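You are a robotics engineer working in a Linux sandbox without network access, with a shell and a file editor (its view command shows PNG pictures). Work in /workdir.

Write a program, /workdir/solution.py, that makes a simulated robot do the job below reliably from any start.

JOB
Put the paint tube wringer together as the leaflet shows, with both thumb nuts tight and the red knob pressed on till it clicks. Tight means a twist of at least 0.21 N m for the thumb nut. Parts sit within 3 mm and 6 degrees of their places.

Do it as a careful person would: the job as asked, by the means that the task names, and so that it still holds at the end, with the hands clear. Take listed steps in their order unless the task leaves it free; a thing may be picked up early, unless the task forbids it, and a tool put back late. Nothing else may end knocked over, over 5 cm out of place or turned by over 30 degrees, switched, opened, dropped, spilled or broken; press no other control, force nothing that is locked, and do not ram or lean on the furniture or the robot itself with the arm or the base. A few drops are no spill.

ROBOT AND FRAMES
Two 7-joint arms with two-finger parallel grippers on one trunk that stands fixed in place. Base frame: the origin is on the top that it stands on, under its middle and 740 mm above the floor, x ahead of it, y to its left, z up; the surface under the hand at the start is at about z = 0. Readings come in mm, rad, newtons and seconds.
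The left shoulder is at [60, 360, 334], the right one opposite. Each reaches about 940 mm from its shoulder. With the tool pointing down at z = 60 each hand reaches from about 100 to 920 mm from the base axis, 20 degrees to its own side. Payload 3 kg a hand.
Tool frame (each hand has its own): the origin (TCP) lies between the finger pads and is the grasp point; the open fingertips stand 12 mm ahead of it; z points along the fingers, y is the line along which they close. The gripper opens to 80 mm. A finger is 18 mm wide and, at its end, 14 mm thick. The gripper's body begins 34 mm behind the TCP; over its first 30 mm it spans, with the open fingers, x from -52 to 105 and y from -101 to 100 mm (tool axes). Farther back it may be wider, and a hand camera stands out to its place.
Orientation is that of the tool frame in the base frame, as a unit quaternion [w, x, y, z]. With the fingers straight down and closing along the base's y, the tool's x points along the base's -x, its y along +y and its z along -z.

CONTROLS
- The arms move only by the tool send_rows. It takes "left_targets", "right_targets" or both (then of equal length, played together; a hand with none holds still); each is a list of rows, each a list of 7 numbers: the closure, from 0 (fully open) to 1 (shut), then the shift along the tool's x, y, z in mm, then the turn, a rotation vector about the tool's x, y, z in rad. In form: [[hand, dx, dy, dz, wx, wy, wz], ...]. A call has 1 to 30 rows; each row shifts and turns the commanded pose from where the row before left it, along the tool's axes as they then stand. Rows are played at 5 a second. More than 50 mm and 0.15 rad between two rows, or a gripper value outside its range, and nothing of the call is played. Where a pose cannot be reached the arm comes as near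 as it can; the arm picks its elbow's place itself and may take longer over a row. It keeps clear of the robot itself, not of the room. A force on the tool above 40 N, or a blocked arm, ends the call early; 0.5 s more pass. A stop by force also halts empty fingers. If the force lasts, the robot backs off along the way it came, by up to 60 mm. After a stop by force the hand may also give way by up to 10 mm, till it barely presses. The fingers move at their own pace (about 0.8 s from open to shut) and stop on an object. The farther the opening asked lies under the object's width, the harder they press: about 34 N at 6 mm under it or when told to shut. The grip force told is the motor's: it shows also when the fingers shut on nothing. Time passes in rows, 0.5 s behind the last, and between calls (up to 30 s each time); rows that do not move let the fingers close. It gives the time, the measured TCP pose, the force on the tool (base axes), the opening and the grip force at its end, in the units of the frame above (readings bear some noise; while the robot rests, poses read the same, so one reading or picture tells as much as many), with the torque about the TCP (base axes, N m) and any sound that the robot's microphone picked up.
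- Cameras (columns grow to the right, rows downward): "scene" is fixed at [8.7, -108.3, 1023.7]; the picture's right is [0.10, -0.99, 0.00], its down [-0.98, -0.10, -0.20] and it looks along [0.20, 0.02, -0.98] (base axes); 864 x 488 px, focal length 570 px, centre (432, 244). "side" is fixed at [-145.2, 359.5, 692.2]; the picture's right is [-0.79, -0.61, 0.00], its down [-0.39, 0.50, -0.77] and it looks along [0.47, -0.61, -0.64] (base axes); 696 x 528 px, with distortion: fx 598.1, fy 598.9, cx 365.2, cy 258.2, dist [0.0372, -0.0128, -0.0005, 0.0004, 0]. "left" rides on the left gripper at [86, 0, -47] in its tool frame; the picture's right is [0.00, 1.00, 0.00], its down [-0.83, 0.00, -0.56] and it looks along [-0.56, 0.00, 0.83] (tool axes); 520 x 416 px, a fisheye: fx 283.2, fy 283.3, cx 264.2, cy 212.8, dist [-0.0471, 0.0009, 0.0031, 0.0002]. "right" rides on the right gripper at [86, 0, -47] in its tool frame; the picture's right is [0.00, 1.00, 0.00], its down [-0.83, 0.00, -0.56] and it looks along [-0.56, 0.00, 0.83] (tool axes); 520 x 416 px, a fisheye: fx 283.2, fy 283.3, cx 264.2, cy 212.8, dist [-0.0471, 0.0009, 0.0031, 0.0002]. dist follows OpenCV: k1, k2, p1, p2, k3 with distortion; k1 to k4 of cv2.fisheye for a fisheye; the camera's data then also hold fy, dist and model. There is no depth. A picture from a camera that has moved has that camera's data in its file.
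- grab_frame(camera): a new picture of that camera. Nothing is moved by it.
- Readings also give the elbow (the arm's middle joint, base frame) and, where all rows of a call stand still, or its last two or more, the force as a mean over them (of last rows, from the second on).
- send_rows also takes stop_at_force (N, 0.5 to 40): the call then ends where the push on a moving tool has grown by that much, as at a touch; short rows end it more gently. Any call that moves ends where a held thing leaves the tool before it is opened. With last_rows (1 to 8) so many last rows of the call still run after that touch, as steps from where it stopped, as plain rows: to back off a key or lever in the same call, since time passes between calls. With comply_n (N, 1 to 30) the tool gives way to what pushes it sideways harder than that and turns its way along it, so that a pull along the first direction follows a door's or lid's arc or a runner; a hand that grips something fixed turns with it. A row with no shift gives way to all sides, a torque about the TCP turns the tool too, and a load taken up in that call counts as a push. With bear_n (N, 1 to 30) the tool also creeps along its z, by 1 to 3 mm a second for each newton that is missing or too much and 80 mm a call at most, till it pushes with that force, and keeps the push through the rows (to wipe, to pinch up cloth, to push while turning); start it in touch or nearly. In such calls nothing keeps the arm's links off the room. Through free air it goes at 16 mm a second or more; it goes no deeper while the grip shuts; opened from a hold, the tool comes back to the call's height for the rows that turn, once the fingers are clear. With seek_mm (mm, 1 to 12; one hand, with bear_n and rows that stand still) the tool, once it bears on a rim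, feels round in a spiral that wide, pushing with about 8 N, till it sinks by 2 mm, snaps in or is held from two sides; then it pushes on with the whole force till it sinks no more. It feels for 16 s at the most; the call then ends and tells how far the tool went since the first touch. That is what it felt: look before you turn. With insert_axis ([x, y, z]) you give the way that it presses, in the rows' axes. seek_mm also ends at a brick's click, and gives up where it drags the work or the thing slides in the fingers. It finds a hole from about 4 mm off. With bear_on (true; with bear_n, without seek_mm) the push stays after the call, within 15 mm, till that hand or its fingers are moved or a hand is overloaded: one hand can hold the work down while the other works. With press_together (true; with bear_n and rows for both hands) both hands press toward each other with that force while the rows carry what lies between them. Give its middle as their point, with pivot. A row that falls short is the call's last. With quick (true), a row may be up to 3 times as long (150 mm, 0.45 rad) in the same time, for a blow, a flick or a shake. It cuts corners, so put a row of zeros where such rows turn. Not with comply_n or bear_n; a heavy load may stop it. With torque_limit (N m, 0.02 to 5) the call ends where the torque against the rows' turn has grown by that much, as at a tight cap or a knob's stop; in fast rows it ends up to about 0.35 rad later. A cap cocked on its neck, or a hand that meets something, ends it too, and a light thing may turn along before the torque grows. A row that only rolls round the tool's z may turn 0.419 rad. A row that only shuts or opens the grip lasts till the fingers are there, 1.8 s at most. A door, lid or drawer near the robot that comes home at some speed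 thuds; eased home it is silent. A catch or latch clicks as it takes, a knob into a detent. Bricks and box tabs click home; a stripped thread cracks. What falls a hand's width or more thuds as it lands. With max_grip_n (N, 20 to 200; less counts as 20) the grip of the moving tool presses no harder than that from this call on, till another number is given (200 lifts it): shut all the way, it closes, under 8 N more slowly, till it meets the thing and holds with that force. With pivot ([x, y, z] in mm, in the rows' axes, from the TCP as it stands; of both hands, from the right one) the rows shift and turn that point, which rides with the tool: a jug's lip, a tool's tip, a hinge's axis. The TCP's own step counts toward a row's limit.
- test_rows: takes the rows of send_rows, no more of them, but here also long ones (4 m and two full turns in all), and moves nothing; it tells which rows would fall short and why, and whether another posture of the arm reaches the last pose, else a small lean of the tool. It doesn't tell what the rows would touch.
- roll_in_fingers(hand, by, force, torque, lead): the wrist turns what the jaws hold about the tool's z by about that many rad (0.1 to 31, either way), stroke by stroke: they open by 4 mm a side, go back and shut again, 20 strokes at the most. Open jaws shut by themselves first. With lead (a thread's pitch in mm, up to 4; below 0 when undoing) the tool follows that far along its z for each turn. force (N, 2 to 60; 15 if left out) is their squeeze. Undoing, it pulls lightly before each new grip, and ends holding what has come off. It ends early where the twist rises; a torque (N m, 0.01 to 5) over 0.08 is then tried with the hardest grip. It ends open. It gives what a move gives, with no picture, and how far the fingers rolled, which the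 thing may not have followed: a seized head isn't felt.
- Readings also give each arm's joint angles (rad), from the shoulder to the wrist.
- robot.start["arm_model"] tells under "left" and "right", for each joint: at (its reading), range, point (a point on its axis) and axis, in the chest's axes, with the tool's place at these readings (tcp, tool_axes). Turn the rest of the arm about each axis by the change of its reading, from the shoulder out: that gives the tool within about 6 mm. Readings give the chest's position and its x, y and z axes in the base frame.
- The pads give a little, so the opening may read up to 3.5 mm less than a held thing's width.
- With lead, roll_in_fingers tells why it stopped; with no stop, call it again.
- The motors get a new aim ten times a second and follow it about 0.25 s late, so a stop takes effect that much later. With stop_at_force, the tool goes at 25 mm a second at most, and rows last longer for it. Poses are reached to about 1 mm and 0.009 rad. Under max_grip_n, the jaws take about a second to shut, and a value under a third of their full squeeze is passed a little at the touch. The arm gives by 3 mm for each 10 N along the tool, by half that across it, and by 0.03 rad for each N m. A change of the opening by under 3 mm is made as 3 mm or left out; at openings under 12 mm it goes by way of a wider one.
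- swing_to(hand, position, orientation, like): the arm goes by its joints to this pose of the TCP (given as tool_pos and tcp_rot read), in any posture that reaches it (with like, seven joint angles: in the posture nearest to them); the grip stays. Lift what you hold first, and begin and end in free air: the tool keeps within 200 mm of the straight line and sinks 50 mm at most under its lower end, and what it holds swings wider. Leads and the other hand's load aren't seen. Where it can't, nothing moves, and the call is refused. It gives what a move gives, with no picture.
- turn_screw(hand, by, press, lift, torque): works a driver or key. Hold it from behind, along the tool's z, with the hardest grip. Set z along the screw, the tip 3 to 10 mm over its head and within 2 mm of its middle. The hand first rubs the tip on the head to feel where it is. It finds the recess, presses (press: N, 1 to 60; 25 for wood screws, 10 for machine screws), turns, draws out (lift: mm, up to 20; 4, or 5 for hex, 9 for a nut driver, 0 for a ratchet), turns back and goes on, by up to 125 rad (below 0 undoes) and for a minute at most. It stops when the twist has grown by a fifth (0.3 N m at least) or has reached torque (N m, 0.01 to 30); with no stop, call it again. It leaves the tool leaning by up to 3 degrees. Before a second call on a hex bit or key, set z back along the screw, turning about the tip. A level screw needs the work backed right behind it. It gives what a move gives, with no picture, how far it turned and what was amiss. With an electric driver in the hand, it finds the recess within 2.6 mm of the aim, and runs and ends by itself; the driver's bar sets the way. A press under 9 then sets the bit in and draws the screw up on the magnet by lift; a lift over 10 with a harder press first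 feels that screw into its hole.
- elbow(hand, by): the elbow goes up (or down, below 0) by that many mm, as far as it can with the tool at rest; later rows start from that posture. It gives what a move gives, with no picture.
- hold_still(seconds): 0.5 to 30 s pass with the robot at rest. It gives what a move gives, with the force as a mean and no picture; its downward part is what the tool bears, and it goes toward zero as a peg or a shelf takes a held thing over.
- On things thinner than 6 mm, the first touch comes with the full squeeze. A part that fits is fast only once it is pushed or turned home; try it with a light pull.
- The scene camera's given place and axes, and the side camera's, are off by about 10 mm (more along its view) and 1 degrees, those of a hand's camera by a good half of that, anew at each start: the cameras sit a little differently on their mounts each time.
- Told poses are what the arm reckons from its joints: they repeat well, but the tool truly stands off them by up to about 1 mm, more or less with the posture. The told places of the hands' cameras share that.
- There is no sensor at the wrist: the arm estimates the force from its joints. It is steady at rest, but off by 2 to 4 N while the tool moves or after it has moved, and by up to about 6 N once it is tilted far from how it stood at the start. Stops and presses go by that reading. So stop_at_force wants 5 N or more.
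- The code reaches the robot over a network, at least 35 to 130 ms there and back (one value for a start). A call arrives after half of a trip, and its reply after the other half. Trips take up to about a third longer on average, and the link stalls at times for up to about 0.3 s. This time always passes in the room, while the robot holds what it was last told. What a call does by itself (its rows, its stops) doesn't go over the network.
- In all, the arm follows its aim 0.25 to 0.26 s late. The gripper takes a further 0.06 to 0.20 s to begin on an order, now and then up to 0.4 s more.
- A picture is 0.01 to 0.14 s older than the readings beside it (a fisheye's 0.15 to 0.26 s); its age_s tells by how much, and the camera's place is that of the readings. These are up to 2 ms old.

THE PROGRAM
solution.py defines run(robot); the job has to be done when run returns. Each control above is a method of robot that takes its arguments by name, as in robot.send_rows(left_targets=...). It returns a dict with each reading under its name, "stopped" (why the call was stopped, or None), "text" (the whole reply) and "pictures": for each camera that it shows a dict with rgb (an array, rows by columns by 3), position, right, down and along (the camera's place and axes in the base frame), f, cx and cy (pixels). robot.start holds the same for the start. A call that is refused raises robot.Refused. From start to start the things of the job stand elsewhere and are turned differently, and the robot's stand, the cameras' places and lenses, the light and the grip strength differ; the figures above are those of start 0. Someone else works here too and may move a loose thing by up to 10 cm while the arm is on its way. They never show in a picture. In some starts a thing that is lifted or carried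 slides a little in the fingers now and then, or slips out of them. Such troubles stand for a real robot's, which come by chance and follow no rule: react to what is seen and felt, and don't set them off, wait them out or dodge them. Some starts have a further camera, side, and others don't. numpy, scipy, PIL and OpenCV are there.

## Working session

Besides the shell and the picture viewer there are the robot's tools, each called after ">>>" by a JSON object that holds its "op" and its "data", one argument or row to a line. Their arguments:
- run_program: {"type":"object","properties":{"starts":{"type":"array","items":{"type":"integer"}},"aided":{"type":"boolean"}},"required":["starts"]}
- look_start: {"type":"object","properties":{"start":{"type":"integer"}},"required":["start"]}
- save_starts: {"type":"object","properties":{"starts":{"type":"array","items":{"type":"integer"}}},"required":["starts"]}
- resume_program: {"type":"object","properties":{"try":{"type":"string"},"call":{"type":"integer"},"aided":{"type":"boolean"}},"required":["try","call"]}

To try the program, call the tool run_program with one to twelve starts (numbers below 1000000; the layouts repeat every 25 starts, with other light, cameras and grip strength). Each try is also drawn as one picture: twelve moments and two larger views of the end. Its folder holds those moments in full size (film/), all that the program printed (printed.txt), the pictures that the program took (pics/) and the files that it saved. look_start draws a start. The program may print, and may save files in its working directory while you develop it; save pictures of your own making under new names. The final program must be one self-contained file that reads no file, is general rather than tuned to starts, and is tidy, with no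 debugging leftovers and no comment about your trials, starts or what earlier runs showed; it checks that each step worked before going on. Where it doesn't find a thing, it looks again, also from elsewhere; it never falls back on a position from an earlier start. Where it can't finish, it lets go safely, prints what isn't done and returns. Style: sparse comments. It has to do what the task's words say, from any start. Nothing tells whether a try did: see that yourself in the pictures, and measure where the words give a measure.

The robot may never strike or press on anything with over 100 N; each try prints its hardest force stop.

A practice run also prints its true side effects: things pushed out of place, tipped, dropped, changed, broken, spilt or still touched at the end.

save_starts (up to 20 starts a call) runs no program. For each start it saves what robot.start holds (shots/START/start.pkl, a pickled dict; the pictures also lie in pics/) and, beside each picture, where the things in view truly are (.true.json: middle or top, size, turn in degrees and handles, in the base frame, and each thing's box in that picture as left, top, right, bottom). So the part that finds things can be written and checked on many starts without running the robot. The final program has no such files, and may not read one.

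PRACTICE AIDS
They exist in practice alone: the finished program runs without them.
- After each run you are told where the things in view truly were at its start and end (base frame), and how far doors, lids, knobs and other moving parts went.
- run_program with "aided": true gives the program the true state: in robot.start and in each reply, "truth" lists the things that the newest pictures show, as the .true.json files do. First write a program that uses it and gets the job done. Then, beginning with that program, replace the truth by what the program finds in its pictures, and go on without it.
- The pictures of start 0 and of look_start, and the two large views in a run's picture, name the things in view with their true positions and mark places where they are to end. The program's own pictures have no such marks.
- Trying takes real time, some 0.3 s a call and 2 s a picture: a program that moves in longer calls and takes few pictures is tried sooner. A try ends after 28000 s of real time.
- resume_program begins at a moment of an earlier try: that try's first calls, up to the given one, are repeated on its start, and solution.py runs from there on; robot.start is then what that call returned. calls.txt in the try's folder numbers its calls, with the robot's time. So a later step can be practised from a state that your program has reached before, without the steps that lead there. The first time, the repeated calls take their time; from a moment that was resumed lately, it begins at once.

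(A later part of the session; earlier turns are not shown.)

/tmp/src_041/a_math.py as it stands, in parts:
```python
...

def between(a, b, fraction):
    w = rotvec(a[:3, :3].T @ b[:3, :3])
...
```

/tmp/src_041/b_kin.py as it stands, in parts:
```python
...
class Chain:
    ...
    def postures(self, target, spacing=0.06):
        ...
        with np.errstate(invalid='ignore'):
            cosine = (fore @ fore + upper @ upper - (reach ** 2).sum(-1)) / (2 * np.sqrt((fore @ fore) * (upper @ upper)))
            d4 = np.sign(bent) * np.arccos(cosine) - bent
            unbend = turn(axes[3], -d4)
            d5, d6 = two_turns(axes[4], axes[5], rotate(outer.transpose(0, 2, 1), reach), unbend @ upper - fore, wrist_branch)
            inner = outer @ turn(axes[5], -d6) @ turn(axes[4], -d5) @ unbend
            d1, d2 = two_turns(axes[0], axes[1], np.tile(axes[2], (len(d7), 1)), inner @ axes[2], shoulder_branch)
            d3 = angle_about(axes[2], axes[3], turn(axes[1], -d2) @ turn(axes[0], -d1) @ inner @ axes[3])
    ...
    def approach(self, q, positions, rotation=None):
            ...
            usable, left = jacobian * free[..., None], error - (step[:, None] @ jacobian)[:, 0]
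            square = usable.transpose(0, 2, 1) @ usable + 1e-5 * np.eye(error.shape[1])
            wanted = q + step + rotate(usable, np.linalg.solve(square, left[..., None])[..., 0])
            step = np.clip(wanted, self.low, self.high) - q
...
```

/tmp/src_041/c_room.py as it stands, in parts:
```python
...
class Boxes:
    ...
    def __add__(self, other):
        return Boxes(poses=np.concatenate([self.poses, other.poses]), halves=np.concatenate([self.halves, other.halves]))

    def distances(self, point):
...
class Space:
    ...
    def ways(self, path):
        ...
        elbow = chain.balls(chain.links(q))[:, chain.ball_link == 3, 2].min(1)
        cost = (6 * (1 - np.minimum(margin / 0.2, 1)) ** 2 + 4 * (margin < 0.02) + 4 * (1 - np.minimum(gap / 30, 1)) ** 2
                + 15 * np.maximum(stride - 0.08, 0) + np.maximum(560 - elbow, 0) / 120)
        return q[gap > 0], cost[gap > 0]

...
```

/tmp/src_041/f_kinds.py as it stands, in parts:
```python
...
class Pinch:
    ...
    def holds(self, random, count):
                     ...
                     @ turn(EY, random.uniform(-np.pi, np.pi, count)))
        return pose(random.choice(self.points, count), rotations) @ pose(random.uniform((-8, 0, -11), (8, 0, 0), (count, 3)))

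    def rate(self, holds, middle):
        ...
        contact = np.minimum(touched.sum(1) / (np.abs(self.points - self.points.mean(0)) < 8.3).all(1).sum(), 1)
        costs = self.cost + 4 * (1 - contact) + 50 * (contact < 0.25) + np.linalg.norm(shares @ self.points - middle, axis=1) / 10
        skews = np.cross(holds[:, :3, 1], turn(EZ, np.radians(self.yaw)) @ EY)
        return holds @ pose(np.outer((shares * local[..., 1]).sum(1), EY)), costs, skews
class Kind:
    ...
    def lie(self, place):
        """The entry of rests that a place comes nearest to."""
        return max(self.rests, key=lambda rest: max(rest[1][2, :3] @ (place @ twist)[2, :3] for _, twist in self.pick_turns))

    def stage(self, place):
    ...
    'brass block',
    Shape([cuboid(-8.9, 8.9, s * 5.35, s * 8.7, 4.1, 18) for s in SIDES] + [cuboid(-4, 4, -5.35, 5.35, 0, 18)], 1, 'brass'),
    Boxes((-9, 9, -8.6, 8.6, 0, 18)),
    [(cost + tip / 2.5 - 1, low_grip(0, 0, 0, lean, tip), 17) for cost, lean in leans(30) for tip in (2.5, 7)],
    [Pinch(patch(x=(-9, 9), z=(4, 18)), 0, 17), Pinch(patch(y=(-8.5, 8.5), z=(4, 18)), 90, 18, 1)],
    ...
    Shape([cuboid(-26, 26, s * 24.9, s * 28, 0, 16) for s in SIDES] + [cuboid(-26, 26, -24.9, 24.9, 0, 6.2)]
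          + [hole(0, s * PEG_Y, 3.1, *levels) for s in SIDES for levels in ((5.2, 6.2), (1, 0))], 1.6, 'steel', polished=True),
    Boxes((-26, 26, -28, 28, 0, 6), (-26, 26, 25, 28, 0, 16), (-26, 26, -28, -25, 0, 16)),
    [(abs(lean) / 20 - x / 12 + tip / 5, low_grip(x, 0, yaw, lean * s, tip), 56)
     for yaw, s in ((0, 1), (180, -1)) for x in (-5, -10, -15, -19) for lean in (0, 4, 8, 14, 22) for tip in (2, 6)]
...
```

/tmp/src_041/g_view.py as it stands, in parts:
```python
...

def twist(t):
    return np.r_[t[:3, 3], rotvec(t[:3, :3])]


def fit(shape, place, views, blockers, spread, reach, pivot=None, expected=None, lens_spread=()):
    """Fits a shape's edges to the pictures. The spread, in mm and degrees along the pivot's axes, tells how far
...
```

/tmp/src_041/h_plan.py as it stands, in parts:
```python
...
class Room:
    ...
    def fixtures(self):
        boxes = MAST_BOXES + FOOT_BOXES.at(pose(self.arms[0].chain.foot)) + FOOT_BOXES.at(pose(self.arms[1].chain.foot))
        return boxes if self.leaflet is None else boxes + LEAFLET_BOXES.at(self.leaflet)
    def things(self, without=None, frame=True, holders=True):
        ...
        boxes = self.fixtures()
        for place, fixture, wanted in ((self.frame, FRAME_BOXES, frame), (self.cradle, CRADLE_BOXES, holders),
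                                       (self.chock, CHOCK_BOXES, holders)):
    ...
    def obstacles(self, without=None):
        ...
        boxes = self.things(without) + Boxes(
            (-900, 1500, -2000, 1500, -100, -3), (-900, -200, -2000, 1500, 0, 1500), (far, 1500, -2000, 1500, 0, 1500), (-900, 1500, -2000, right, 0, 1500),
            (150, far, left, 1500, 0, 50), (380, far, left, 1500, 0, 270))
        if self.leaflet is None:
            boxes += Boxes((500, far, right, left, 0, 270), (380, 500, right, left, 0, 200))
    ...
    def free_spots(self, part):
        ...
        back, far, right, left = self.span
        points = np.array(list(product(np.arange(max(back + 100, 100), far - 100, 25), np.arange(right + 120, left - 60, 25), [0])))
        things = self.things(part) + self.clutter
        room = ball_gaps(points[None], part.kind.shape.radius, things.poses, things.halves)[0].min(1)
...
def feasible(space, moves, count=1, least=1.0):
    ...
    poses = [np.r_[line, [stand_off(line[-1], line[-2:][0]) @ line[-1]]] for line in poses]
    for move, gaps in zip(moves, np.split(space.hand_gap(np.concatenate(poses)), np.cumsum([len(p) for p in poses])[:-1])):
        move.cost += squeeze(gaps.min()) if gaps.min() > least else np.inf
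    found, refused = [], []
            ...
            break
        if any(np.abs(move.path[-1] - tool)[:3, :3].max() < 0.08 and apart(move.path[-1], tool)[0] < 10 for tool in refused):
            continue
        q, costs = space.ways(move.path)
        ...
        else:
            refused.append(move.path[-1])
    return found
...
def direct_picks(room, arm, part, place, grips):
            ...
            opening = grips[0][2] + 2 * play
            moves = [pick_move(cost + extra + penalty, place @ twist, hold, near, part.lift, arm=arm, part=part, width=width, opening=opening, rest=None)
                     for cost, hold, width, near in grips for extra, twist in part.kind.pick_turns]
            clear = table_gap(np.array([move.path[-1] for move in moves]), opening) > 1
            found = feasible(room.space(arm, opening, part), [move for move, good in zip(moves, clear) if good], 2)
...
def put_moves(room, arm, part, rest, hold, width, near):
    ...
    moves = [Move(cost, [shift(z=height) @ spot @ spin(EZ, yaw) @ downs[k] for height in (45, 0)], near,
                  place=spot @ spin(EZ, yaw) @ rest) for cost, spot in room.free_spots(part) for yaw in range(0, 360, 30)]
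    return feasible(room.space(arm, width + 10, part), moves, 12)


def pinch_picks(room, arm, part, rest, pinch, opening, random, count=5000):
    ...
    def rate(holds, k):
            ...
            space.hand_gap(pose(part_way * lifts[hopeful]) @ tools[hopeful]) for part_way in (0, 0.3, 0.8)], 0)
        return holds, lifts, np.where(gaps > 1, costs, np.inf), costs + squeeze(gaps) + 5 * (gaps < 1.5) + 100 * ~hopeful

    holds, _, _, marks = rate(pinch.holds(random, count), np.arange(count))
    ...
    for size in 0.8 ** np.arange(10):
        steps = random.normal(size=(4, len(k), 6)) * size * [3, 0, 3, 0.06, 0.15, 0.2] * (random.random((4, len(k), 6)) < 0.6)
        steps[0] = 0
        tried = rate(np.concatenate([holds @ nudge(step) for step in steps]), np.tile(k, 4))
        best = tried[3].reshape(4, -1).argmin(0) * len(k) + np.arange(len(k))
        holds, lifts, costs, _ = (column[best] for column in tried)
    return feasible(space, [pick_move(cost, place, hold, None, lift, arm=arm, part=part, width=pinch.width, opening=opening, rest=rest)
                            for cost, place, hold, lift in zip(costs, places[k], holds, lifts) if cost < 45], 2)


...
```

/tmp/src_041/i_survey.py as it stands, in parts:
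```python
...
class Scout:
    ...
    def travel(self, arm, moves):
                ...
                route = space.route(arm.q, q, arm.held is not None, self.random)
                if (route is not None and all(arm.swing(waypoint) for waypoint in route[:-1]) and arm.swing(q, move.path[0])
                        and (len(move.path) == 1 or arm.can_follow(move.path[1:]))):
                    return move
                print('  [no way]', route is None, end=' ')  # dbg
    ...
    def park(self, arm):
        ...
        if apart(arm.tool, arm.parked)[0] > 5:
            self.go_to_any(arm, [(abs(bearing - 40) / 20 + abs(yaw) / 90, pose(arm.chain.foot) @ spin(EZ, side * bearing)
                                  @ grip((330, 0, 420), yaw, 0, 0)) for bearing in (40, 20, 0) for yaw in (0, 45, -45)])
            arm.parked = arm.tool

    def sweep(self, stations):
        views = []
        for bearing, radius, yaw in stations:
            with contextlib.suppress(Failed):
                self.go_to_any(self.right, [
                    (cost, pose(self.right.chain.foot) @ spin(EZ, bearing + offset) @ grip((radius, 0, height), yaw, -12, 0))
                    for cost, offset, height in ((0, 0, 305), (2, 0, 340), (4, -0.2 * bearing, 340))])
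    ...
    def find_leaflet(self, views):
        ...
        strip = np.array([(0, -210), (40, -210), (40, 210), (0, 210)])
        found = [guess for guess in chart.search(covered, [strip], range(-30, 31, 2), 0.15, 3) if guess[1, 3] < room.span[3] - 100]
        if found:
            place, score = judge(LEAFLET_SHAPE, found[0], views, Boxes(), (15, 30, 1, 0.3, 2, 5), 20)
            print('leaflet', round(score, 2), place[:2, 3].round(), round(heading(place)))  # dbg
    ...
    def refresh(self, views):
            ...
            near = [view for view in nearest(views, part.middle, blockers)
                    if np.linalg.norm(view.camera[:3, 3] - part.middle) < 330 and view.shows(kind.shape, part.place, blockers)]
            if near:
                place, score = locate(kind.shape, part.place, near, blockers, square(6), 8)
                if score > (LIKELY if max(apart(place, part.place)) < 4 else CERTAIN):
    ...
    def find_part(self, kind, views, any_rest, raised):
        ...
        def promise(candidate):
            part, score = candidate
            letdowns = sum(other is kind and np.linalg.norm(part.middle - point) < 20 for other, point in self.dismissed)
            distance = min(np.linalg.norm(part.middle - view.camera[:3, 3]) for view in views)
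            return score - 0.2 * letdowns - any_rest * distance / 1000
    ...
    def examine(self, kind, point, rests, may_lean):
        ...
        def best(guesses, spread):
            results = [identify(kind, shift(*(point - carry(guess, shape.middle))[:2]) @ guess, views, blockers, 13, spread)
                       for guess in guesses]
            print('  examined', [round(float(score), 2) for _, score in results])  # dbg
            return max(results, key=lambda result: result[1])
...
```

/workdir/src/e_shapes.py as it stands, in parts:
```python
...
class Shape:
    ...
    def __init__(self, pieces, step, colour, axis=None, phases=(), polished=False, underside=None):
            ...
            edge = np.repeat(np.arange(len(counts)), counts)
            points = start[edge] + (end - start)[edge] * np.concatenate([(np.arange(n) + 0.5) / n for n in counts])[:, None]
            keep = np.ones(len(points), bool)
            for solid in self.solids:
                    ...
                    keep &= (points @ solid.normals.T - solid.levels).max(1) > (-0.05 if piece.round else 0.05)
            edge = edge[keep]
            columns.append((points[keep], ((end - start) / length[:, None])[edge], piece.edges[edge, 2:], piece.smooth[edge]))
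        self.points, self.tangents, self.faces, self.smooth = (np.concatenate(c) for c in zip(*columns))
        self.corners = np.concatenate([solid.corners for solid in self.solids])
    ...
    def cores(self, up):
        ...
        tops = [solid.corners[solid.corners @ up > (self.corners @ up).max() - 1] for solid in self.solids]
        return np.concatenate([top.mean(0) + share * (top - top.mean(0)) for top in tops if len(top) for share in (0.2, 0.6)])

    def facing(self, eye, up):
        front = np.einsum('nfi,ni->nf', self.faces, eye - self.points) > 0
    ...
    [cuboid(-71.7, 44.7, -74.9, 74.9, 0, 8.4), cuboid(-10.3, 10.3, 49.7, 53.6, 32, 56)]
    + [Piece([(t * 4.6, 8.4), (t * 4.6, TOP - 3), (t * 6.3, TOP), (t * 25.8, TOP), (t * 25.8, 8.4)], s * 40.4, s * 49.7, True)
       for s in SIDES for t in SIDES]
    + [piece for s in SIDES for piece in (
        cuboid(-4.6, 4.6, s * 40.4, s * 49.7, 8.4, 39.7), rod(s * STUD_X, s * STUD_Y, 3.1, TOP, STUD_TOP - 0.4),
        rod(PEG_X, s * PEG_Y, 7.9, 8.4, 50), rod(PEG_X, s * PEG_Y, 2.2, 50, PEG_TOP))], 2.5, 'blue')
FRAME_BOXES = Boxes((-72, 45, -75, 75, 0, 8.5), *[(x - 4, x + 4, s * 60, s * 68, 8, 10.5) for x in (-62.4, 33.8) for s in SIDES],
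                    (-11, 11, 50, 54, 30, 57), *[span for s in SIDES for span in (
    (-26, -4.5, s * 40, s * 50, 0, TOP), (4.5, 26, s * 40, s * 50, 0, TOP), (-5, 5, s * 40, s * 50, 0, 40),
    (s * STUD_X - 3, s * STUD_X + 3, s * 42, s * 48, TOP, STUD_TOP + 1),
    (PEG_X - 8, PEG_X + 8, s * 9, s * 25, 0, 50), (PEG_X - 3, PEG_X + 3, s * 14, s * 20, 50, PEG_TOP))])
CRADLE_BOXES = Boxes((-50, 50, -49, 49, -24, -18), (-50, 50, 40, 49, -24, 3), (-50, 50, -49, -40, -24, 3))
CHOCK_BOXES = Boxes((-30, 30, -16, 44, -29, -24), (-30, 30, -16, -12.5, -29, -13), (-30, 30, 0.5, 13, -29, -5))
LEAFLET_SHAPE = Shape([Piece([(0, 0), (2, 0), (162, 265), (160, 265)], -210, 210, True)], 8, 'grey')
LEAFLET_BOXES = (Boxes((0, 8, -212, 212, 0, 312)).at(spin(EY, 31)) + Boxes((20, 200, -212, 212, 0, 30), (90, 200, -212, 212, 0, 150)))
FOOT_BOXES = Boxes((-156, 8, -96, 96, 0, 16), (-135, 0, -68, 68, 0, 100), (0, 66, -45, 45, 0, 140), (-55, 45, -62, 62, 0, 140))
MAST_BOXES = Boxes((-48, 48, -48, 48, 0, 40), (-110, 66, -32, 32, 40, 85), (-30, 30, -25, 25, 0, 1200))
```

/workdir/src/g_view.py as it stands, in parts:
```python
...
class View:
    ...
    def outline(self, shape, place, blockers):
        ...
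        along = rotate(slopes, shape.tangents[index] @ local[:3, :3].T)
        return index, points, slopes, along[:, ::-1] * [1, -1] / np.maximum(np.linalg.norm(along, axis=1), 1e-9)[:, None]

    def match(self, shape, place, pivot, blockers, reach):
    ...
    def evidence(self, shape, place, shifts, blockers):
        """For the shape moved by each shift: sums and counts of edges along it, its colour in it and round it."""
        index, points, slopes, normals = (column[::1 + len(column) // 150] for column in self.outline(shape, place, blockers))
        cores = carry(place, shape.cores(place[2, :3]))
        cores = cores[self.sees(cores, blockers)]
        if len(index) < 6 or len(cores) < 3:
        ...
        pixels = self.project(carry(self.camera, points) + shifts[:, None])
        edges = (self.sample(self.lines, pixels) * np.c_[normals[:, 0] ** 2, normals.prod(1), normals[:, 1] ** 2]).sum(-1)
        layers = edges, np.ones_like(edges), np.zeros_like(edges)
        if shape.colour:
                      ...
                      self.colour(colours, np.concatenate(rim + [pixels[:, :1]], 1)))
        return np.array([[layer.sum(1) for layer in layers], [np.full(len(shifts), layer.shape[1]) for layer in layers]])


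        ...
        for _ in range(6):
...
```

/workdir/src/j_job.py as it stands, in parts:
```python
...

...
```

```bash
cd /workdir && cat > /tmp/e2.py <<'EOF'
import sys; sys.path.insert(0,'/tmp')
from ed import *
J='src/j_job.py'
between(J, "        for yaws in ((), (yaw,), (yaw + 120,)):", "    def take(self, move):", '''        for aside in (None, 0, 120):
            view = self.look(arm) if aside is None else self.view_of(arm, part.middle, yaw + aside, 100, blockers)
            if view.shows(kind.shape, move.place, blockers):
                place, score = locate(kind.shape, move.place, [view], blockers, square(10), 12)
                print(f'  above: {score:.2f}', twist(inverse(move.place) @ place).round(2))  # dbg
                moved = max(apart(place, move.place)) > 3.5
                if score > (CERTAIN if moved else LIKELY):
                    break
        else:
            room.parts.remove(part)
            raise Failed(f'the {kind.name} is not where it was')
        self.note(part, place)
        if moved:
            return None
        move.view = view
        return move if aside is None else self.travel(arm, [move])

''')
B='src/b_kin.py'
sub(B,'''            cosine = (fore @ fore + upper @ upper - (reach ** 2).sum(-1)) / (2 * np.sqrt((fore @ fore) * (upper @ upper)))
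''','''            a, b = np.linalg.norm(fore), np.linalg.norm(upper)
            cosine = (a * a + b * b - (reach ** 2).sum(-1)) / (2 * a * b)
''')
sub(B,'''            d5, d6 = two_turns(axes[4], axes[5], rotate(outer.transpose(0, 2, 1), reach), unbend @ upper - fore, wrist_branch)
''','''            d5, d6 = two_turns(axes[4], axes[5], rotate(outer.transpose(0, 2, 1), reach), unbend @ upper - fore,
                               wrist_branch)
''')
C='src/c_room.py'
sub(C,'''        return Boxes(poses=np.concatenate([self.poses, other.poses]), halves=np.concatenate([self.halves, other.halves]))
''','''        return Boxes(poses=np.r_[self.poses, other.poses], halves=np.r_[self.halves, other.halves])
''')
sub(C,'''        cost = (6 * (1 - np.minimum(margin / 0.2, 1)) ** 2 + 4 * (margin < 0.02) + 4 * (1 - np.minimum(gap / 30, 1)) ** 2
''','''        cost = (6 * (1 - np.minimum(margin / 0.2, 1)) ** 2 + 4 * (margin < 0.02)
                + 4 * (1 - np.minimum(gap / 30, 1)) ** 2
''')
E='src/e_shapes.py'
sub(E,'''            points = start[edge] + (end - start)[edge] * np.concatenate([(np.arange(n) + 0.5) / n for n in counts])[:, None]
''','''            shares = np.concatenate([(np.arange(n) + 0.5) / n for n in counts])
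            points = start[edge] + (end - start)[edge] * shares[:, None]
''')
sub(E,'''            edge = edge[keep]
            columns.append((points[keep], ((end - start) / length[:, None])[edge], piece.edges[edge, 2:], piece.smooth[edge]))
''','''            edge, tangents = edge[keep], (end - start) / length[:, None]
            columns.append((points[keep], tangents[edge], piece.edges[edge, 2:], piece.smooth[edge]))
''')
sub(E,'''        return np.concatenate([top.mean(0) + share * (top - top.mean(0)) for top in tops if len(top) for share in (0.2, 0.6)])
''','''        return np.concatenate([top.mean(0) + share * (top - top.mean(0))
                               for top in tops if len(top) for share in (0.2, 0.6)])
''')
sub(E,'''    + [Piece([(t * 4.6, 8.4), (t * 4.6, TOP - 3), (t * 6.3, TOP), (t * 25.8, TOP), (t * 25.8, 8.4)], s * 40.4, s * 49.7, True)
       for s in SIDES for t in SIDES]
''','''    + [Piece([(t * 4.6, 8.4), (t * 4.6, TOP - 3), (t * 6.3, TOP), (t * 25.8, TOP), (t * 25.8, 8.4)],
             s * 40.4, s * 49.7, True) for s in SIDES for t in SIDES]
''')
between(E,'FRAME_BOXES = ','CRADLE_BOXES','''FRAME_BOXES = Boxes(
    (-72, 45, -75, 75, 0, 8.5), (-11, 11, 50, 54, 30, 57),
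    *[(x - 4, x + 4, s * 60, s * 68, 8, 10.5) for x in (-62.4, 33.8) for s in SIDES],
    *[span for s in SIDES for span in (
        (-26, -4.5, s * 40, s * 50, 0, TOP), (4.5, 26, s * 40, s * 50, 0, TOP), (-5, 5, s * 40, s * 50, 0, 40),
        (s * STUD_X - 3, s * STUD_X + 3, s * 42, s * 48, TOP, STUD_TOP + 1),
        (PEG_X - 8, PEG_X + 8, s * 9, s * 25, 0, 50), (PEG_X - 3, PEG_X + 3, s * 14, s * 20, 50, PEG_TOP))])
''')
between(E,'LEAFLET_BOXES = ','MAST_BOXES','''LEAFLET_BOXES = (Boxes((0, 8, -212, 212, 0, 312)).at(spin(EY, 31))
                 + Boxes((20, 200, -212, 212, 0, 30), (90, 200, -212, 212, 0, 150)))
FOOT_BOXES = Boxes((-156, 8, -96, 96, 0, 16), (-135, 0, -68, 68, 0, 100), (0, 66, -45, 45, 0, 140),
                   (-55, 45, -62, 62, 0, 140))
''')
F='src/f_kinds.py'
sub(F,'''        return pose(random.choice(self.points, count), rotations) @ pose(random.uniform((-8, 0, -11), (8, 0, 0), (count, 3)))
''','''        points = random.choice(self.points, count)
        return pose(points, rotations) @ pose(random.uniform((-8, 0, -11), (8, 0, 0), (count, 3)))
''')
sub(F,'''        costs = self.cost + 4 * (1 - contact) + 50 * (contact < 0.25) + np.linalg.norm(shares @ self.points - middle, axis=1) / 10
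''','''        lever = np.linalg.norm(shares @ self.points - middle, axis=1)
        costs = self.cost + 4 * (1 - contact) + 50 * (contact < 0.25) + lever / 10
''')
sub(F,'''        return max(self.rests, key=lambda rest: max(rest[1][2, :3] @ (place @ twist)[2, :3] for _, twist in self.pick_turns))
''','''        ups = np.array([(place @ twist)[2, :3] for _, twist in self.pick_turns])
        return max(self.rests, key=lambda rest: (ups @ rest[1][2, :3]).max())
''')
sub(F,'''    Shape([cuboid(-8.9, 8.9, s * 5.35, s * 8.7, 4.1, 18) for s in SIDES] + [cuboid(-4, 4, -5.35, 5.35, 0, 18)], 1, 'brass'),
''','''    Shape([cuboid(-8.9, 8.9, s * 5.35, s * 8.7, 4.1, 18) for s in SIDES] + [cuboid(-4, 4, -5.35, 5.35, 0, 18)],
          1, 'brass'),
''')
sub(F,'''((5.2, 6.2), (1, 0))], 1.6, 'steel', polished=True),
''','''((5.2, 6.2), (1, 0))],
          1.6, 'steel', polished=True),
''')
G='src/g_view.py'
sub(G,'''        return index, points, slopes, along[:, ::-1] * [1, -1] / np.maximum(np.linalg.norm(along, axis=1), 1e-9)[:, None]
''','''        along /= np.maximum(np.linalg.norm(along, axis=1), 1e-9)[:, None]
        return index, points, slopes, along[:, ::-1] * [1, -1]
''')
sub(G,'''        index, points, slopes, normals = (column[::1 + len(column) // 150] for column in self.outline(shape, place, blockers))
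''','''        index, points, slopes, normals = (column[::1 + len(column) // 150]
                                          for column in self.outline(shape, place, blockers))
''')
sub(G,'''        edges = (self.sample(self.lines, pixels) * np.c_[normals[:, 0] ** 2, normals.prod(1), normals[:, 1] ** 2]).sum(-1)
''','''        across = np.c_[normals[:, 0] ** 2, normals.prod(1), normals[:, 1] ** 2]
        edges = (self.sample(self.lines, pixels) * across).sum(-1)
''')
sub(G,'''        return np.array([[layer.sum(1) for layer in layers], [np.full(len(shifts), layer.shape[1]) for layer in layers]])
''','''        return np.array([[layer.sum(1) for layer in layers], [np.ones_like(layer).sum(1) for layer in layers]], float)
''')
sub(G,'''        matches = [view.match(shape, shift(*pivot[:3, :3] @ own) @ turned, pivot, blockers, reach) for view, own in zip(views, slack)]
''','''        matches = [view.match(shape, shift(*pivot[:3, :3] @ own) @ turned, pivot, blockers, reach)
                   for view, own in zip(views, slack)]
''')
sub(G,'''        drift = np.r_[np.r_[twist(inverse(pivot) @ place @ inverse(expected) @ pivot), twist(arm.lens)][:free], slack.ravel()]
''','''        strayed = twist(inverse(pivot) @ place @ inverse(expected) @ pivot)
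        drift = np.r_[np.r_[strayed, twist(arm.lens)][:free], slack.ravel()]
''')
sub(G,'''            step = np.linalg.solve((jacobian.T * weight) @ jacobian + stiffness, jacobian.T @ (weight * offsets) - stiffness @ drift)
''','''            step = np.linalg.solve((jacobian.T * weight) @ jacobian + stiffness,
                                   jacobian.T @ (weight * offsets) - stiffness @ drift)
''')
W='src/g_wfind.py'
sub(W,'''            scores.append(cv2.filter2D(image, -1, fill / fill.sum() - around / around.sum(), borderType=cv2.BORDER_REPLICATE))
''','''            kernel = fill / fill.sum() - around / around.sum()
            scores.append(cv2.filter2D(image, -1, kernel, borderType=cv2.BORDER_REPLICATE))
''')
sub(W,'''        """Best matches of an outline that is filled in the image and clear around: (score, pose)."""
''','''        """The poses at which an outline is best filled in the image and clear around."""
''')
sub(W,'''    place, score = locate(shape, guess, near, blockers, square(half), 90 if shape is SHORT_ROLLER.shape else 180, spread)
    if shape is SHORT_ROLLER.shape:
        ends = [place @ twist for _, twist in HALF_TURNS]
        axles = [np.sqrt(np.prod(likeness(LONG_AXLE, end, nearest(views, carry(end, LONG_AXLE.middle), blockers) or near,
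                                          blockers))) for end in ends]
''','''    is_roller = shape is SHORT_ROLLER.shape
    place, score = locate(shape, guess, near, blockers, square(half), 90 if is_roller else 180, spread)
    if is_roller:
        ends, axles = [place @ twist for _, twist in HALF_TURNS], []
        for end in ends:
            seeing = nearest(views, carry(end, LONG_AXLE.middle), blockers) or near
            axles.append(np.sqrt(np.prod(likeness(LONG_AXLE, end, seeing, blockers))))
''')
H='src/h_plan.py'
sub(H,'''            (-900, 1500, -2000, 1500, -100, -3), (-900, -200, -2000, 1500, 0, 1500), (far, 1500, -2000, 1500, 0, 1500), (-900, 1500, -2000, right, 0, 1500),
''','''            (-900, 1500, -2000, 1500, -100, -3), (-900, -200, -2000, 1500, 0, 1500),
            (far, 1500, -2000, 1500, 0, 1500), (-900, 1500, -2000, right, 0, 1500),
''')
sub(H,'''        points = np.array(list(product(np.arange(max(back + 100, 100), far - 100, 25), np.arange(right + 120, left - 60, 25), [0])))
''','''        xs, ys = np.arange(max(back + 100, 100), far - 100, 25), np.arange(right + 120, left - 60, 25)
        points = np.array(list(product(xs, ys, [0])))
''')
sub(H,'''    for move, gaps in zip(moves, np.split(space.hand_gap(np.concatenate(poses)), np.cumsum([len(p) for p in poses])[:-1])):
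''','''    ends = np.cumsum([len(line) for line in poses])
    for move, gaps in zip(moves, np.split(space.hand_gap(np.concatenate(poses)), ends[:-1])):
''')
sub(H,'''        if any(np.abs(move.path[-1] - tool)[:3, :3].max() < 0.08 and apart(move.path[-1], tool)[0] < 10 for tool in refused):
''','''        goal = move.path[-1]
        if any(np.abs(goal - tool)[:3, :3].max() < 0.08 and apart(goal, tool)[0] < 10 for tool in refused):
''')
sub(H,'refused.append(move.path[-1])','refused.append(goal)')
sub(H,'''near, part.lift, arm=arm, part=part, width=width, opening=opening, rest=None)
''','''near, part.lift,
                               arm=arm, part=part, width=width, opening=opening, rest=None)
''')
sub(H,'''                  place=spot @ spin(EZ, yaw) @ rest) for cost, spot in room.free_spots(part) for yaw in range(0, 360, 30)]
''','''                  place=spot @ spin(EZ, yaw) @ rest)
             for cost, spot in room.free_spots(part) for yaw in range(0, 360, 30)]
''')
sub(H,'''        return holds, lifts, np.where(gaps > 1, costs, np.inf), costs + squeeze(gaps) + 5 * (gaps < 1.5) + 100 * ~hopeful
''','''        marks = costs + squeeze(gaps) + 5 * (gaps < 1.5) + 100 * ~hopeful
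        return holds, lifts, np.where(gaps > 1, costs, np.inf), marks
''')
sub(H,'''        steps = random.normal(size=(4, len(k), 6)) * size * [3, 0, 3, 0.06, 0.15, 0.2] * (random.random((4, len(k), 6)) < 0.6)
''','''        steps = random.normal(size=(4, len(k), 6)) * size * [3, 0, 3, 0.06, 0.15, 0.2]
        steps *= random.random(steps.shape) < 0.6
''')
sub(H,'''    return feasible(space, [pick_move(cost, place, hold, None, lift, arm=arm, part=part, width=pinch.width, opening=opening, rest=rest)
                            for cost, place, hold, lift in zip(costs, places[k], holds, lifts) if cost < 45], 2)
''','''    moves = [pick_move(cost, place, hold, None, lift, arm=arm, part=part, width=pinch.width, opening=opening, rest=rest)
             for cost, place, hold, lift in zip(costs, places[k], holds, lifts) if cost < 45]
    return feasible(space, moves, 2)
''')
I='src/i_survey.py'
sub(I,'''                if (route is not None and all(arm.swing(waypoint) for waypoint in route[:-1]) and arm.swing(q, move.path[0])
                        and (len(move.path) == 1 or arm.can_follow(move.path[1:]))):
''','''                if (route is not None and all(arm.swing(waypoint) for waypoint in route[:-1])
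                        and arm.swing(q, move.path[0]) and (len(move.path) == 1 or arm.can_follow(move.path[1:]))):
''')
sub(I,'''            self.go_to_any(arm, [(abs(bearing - 40) / 20 + abs(yaw) / 90, pose(arm.chain.foot) @ spin(EZ, side * bearing)
                                  @ grip((330, 0, 420), yaw, 0, 0)) for bearing in (40, 20, 0) for yaw in (0, 45, -45)])
''','''            self.go_to_any(arm, [(abs(bearing - 40) / 20 + abs(yaw) / 90,
                                  pose(arm.chain.foot) @ spin(EZ, side * bearing) @ grip((330, 0, 420), yaw, 0, 0))
                                 for bearing in (40, 20, 0) for yaw in (0, 45, -45)])
''')
sub(I,'''        views = []
        for bearing, radius, yaw in stations:
''','''        views, foot = [], pose(self.right.chain.foot)
        for bearing, radius, yaw in stations:
''')
sub(I,'(cost, pose(self.right.chain.foot) @ spin(EZ, bearing + offset)','(cost, foot @ spin(EZ, bearing + offset)')
sub(I,'''        found = [guess for guess in chart.search(covered, [strip], range(-30, 31, 2), 0.15, 3) if guess[1, 3] < room.span[3] - 100]
''','''        found = [guess for guess in chart.search(covered, [strip], range(-30, 31, 2), 0.15, 3)
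                 if guess[1, 3] < room.span[3] - 100]
''')
sub(I,'''                    if np.linalg.norm(view.camera[:3, 3] - part.middle) < 330 and view.shows(kind.shape, part.place, blockers)]
''','''                    if np.linalg.norm(view.camera[:3, 3] - part.middle) < 330
                    and view.shows(kind.shape, part.place, blockers)]
''')
sub(I,'''            letdowns = sum(other is kind and np.linalg.norm(part.middle - point) < 20 for other, point in self.dismissed)
''','''            letdowns = sum(np.linalg.norm(part.middle - point) < 20 for other, point in self.dismissed if other is kind)
''')
sub(I,'''            results = [identify(kind, shift(*(point - carry(guess, shape.middle))[:2]) @ guess, views, blockers, 13, spread)
                       for guess in guesses]
''','''            guesses = [shift(*(point - carry(guess, shape.middle))[:2]) @ guess for guess in guesses]
            results = [identify(kind, guess, views, blockers, 13, spread) for guess in guesses]
''')
sub(J,'''                later = copy.copy(room)
                later.parts = ([Part(kind, room.frame @ seat) for kind, seat in STEPS[:turn_at + (kinds.count(part.kind) > 1)]]
''','''                later, done = copy.copy(room), STEPS[:turn_at + (kinds.count(part.kind) > 1)]
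                later.parts = ([Part(kind, room.frame @ seat) for kind, seat in done]
''')
sub(J,'''        frame, share = fit(FRAME_SHAPE, room.frame, [view], blockers, (1.5, 1.5, 1.5, 0.2, 0.2, 0.4), 4, room.frame @ seat)
''','''        spread = 1.5, 1.5, 1.5, 0.2, 0.2, 0.4
        frame, share = fit(FRAME_SHAPE, room.frame, [view], blockers, spread, 4, room.frame @ seat)
''')
sub(J,'''Gets the held part into its seat, or a nut on to its stud. Returns the tool's pose at the seat, and the way.''','''Gets the held part into its seat, or a nut on to its stud. Returns the tool's pose there, and the way.''')
sub(J,'''                place, score = locate(kind.shape, seated, views, blockers, (-1, 1, -2, 22), 10, (1, 6, 0.7, 1, 2, 4), pivot)
''','''                place, score = locate(kind.shape, seated, views, blockers, (-1, 1, -2, 22), 10,
                                      (1, 6, 0.7, 1, 2, 4), pivot)
''')
sub(J,'''        if kind not in self.tumbled or kind not in self.missing() or np.linalg.norm((part.middle - self.focus)[:2]) > 70:
''','''        near = np.linalg.norm((part.middle - self.focus)[:2]) < 70
        if not (near and kind in self.tumbled and kind in self.missing()):
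''')
sub(J,'''                    self.put_down(arm, max((rest for _, rest in part.kind.rests), key=lambda rest: rest[2, :3] @ upward), False)
''','''                    _, rest = max(part.kind.rests, key=lambda entry: entry[1][2, :3] @ upward)
                    self.put_down(arm, rest, False)
''')
sub(J,'''class Job(Scout):
''','''class Job(Scout):
    def __init__(self, robot):
        super().__init__(robot)
        self.grips = {}

''')
EOF
python3 /tmp/e2.py; cat src/*.py | grep -v '# dbg' | awk 'length > 120 {print length": "$0}'; dev/build.sh; python3 -c "import solution"; cat src/*.py | grep -v '# dbg' | grep -n '#'
```

```text
23:# ---------------------------------------------------------------- poses
98:# ---------------------------------------------------------------- kinematics
234:# ---------------------------------------------------------------- clearances
436:# ---------------------------------------------------------------- arm control
554:# ---------------------------------------------------------------- shapes
667:# The frame's origin lies on the table under the middle of the rollers; y runs along them.
694:# ---------------------------------------------------------------- the parts
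856:# ---------------------------------------------------------------- pictures
858:# Limits of greenness and of warmth.
956:        # From close by, a pixel is finer than the shape is known.
1029:# ---------------------------------------------------------------- finding things
1157:# ---------------------------------------------------------------- planning
1397:# ---------------------------------------------------------------- getting about and looking round
1647:# ---------------------------------------------------------------- the job
1829:        # From so close, bright parts mirror their surroundings, and only edges count.
1935:        # The nut's twist and the knob's click have already told that they are home.
1941:        # A part that is let go above its seat meets nothing that it could be pressed against.
1968:            # The hand creeps over the strokes, so its height is set anew.
```

```bash
cd /workdir && cat > /tmp/e3.py <<'EOF'
import sys, re, glob; sys.path.insert(0,'/tmp')
from ed import *
sub('src/g_view.py','''def twist(t):
    return np.r_[t[:3, 3], rotvec(t[:3, :3])]


''','')
sub('src/a_math.py','''def between(a, b, fraction):''','''def step_of(t):
    return np.r_[t[:3, 3], rotvec(t[:3, :3])]


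def between(a, b, fraction):''')
for p in glob.glob('/workdir/src/*.py'):
    s=open(p).read(); s=re.sub(r'\btwist\(', 'step_of(', s); open(p,'w').write(s)
sub('src/b_kin.py','square = usable','gram = usable')
sub('src/b_kin.py','np.linalg.solve(square,','np.linalg.solve(gram,')
sub('src/j_job.py','''            except Failed as trouble:
                print(f'{trouble}; looking again')''','''            except (Failed, self.robot.Refused) as trouble:
                print(f'{trouble}; looking again')''')
sub('src/j_job.py','''    except (Failed, Stuck, robot.Refused) as trouble:''','''    except Exception as trouble:''')
EOF
python3 /tmp/e3.py
cat > dev/final.sh <<'EOF'
#!/bin/bash
cd /workdir; dev/build.sh; cat src/*.py | grep -v '# dbg' > solution.py
EOF
chmod +x dev/final.sh; dev/final.sh; tail -25 solution.py; cat > /tmp/unused.py <<'EOF'
import ast, collections, builtins
src=open('/workdir/solution.py').read(); t=ast.parse(src)
loads=collections.Counter(); 
for n in ast.walk(t):
    if isinstance(n,ast.Name) and isinstance(n.ctx,ast.Load): loads[n.id]+=1
    if isinstance(n,ast.Attribute) and isinstance(n.ctx,ast.Load): loads[n.attr]+=1
for n in ast.walk(t):
    if isinstance(n,(ast.FunctionDef,ast.ClassDef)) and not loads[n.name] and not n.name.startswith('__'): print('unused def',n.name)
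    if isinstance(n,ast.Attribute) and isinstance(n.ctx,ast.Store) and not loads[n.attr]: print('unused attr',n.attr,n.lineno)
g=set(dir(builtins))
for n in t.body:
    if isinstance(n,(ast.FunctionDef,ast.ClassDef)): g.add(n.name)
    elif isinstance(n,(ast.Import,ast.ImportFrom)):
        for a in n.names:
            nm=a.asname or a.name; g.add(nm)
            if not loads[nm]: print('unused import',nm)
    elif isinstance(n,ast.Assign):
        for x in n.targets:
            for y in ast.walk(x):
                if isinstance(y,ast.Name):
                    g.add(y.id)
                    if not loads[y.id]: print('unused global',y.id)
def funcs(body):
    for n in body:
        if isinstance(n,ast.FunctionDef): yield n
        elif isinstance(n,ast.ClassDef): yield from funcs(n.body)
for f in funcs(t.body):
    st={n.id for n in ast.walk(f) if isinstance(n,ast.Name) and isinstance(n.ctx,ast.Store)}|{a.arg for a in ast.walk(f) if isinstance(a,ast.arg)}|{n.name for n in ast.walk(f) if isinstance(n,(ast.FunctionDef,ast.ExceptHandler)) and n is not f and n.name}
    ld={n.id for n in ast.walk(f) if isinstance(n,ast.Name) and isinstance(n.ctx,ast.Load)}
    for v in st-ld-{'_','self'}: print('unused local',f.name,v)
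    for v in ld-st-g: print('UNDEFINED',f.name,v)
    for v in st&g: print('shadows',f.name,v)
EOF
python3 /tmp/unused.py; awk 'length>120' solution.py; wc solution.py
```

```text
                self.take(move)
                if move.rest is None:
                    return self.mount(move.arm, seat)
                self.lift(move.arm)
                self.put_down(move.arm, move.rest, True)
            except (Failed, self.robot.Refused) as trouble:
                print(f'{trouble}; looking again')
                troubled = True
        raise Stuck(f'the {kind.name} could not be mounted')


def run(robot):
    job, steps = Job(robot), list(STEPS)
    try:
        job.survey()
        while steps:
            job.step(*steps[0])
            steps.pop(0)
        print('The wringer is put together.')
    except Exception as trouble:
        print(f'Stopped, since {trouble}. Not done:', ', '.join(kind.name for kind, _ in steps))
    with contextlib.suppress(Failed, robot.Refused):
        job.empty_hands()
        job.park(job.left)
        job.park(job.right)
unused def run
  2090  13051 107002 solution.py
```

```bash
cd /workdir && dev/res.sh && ls dev/sabotage* dev/resume.txt
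```

```text
dev/sabotage.off
ls: cannot access 'dev/resume.txt': No such file or directory
```

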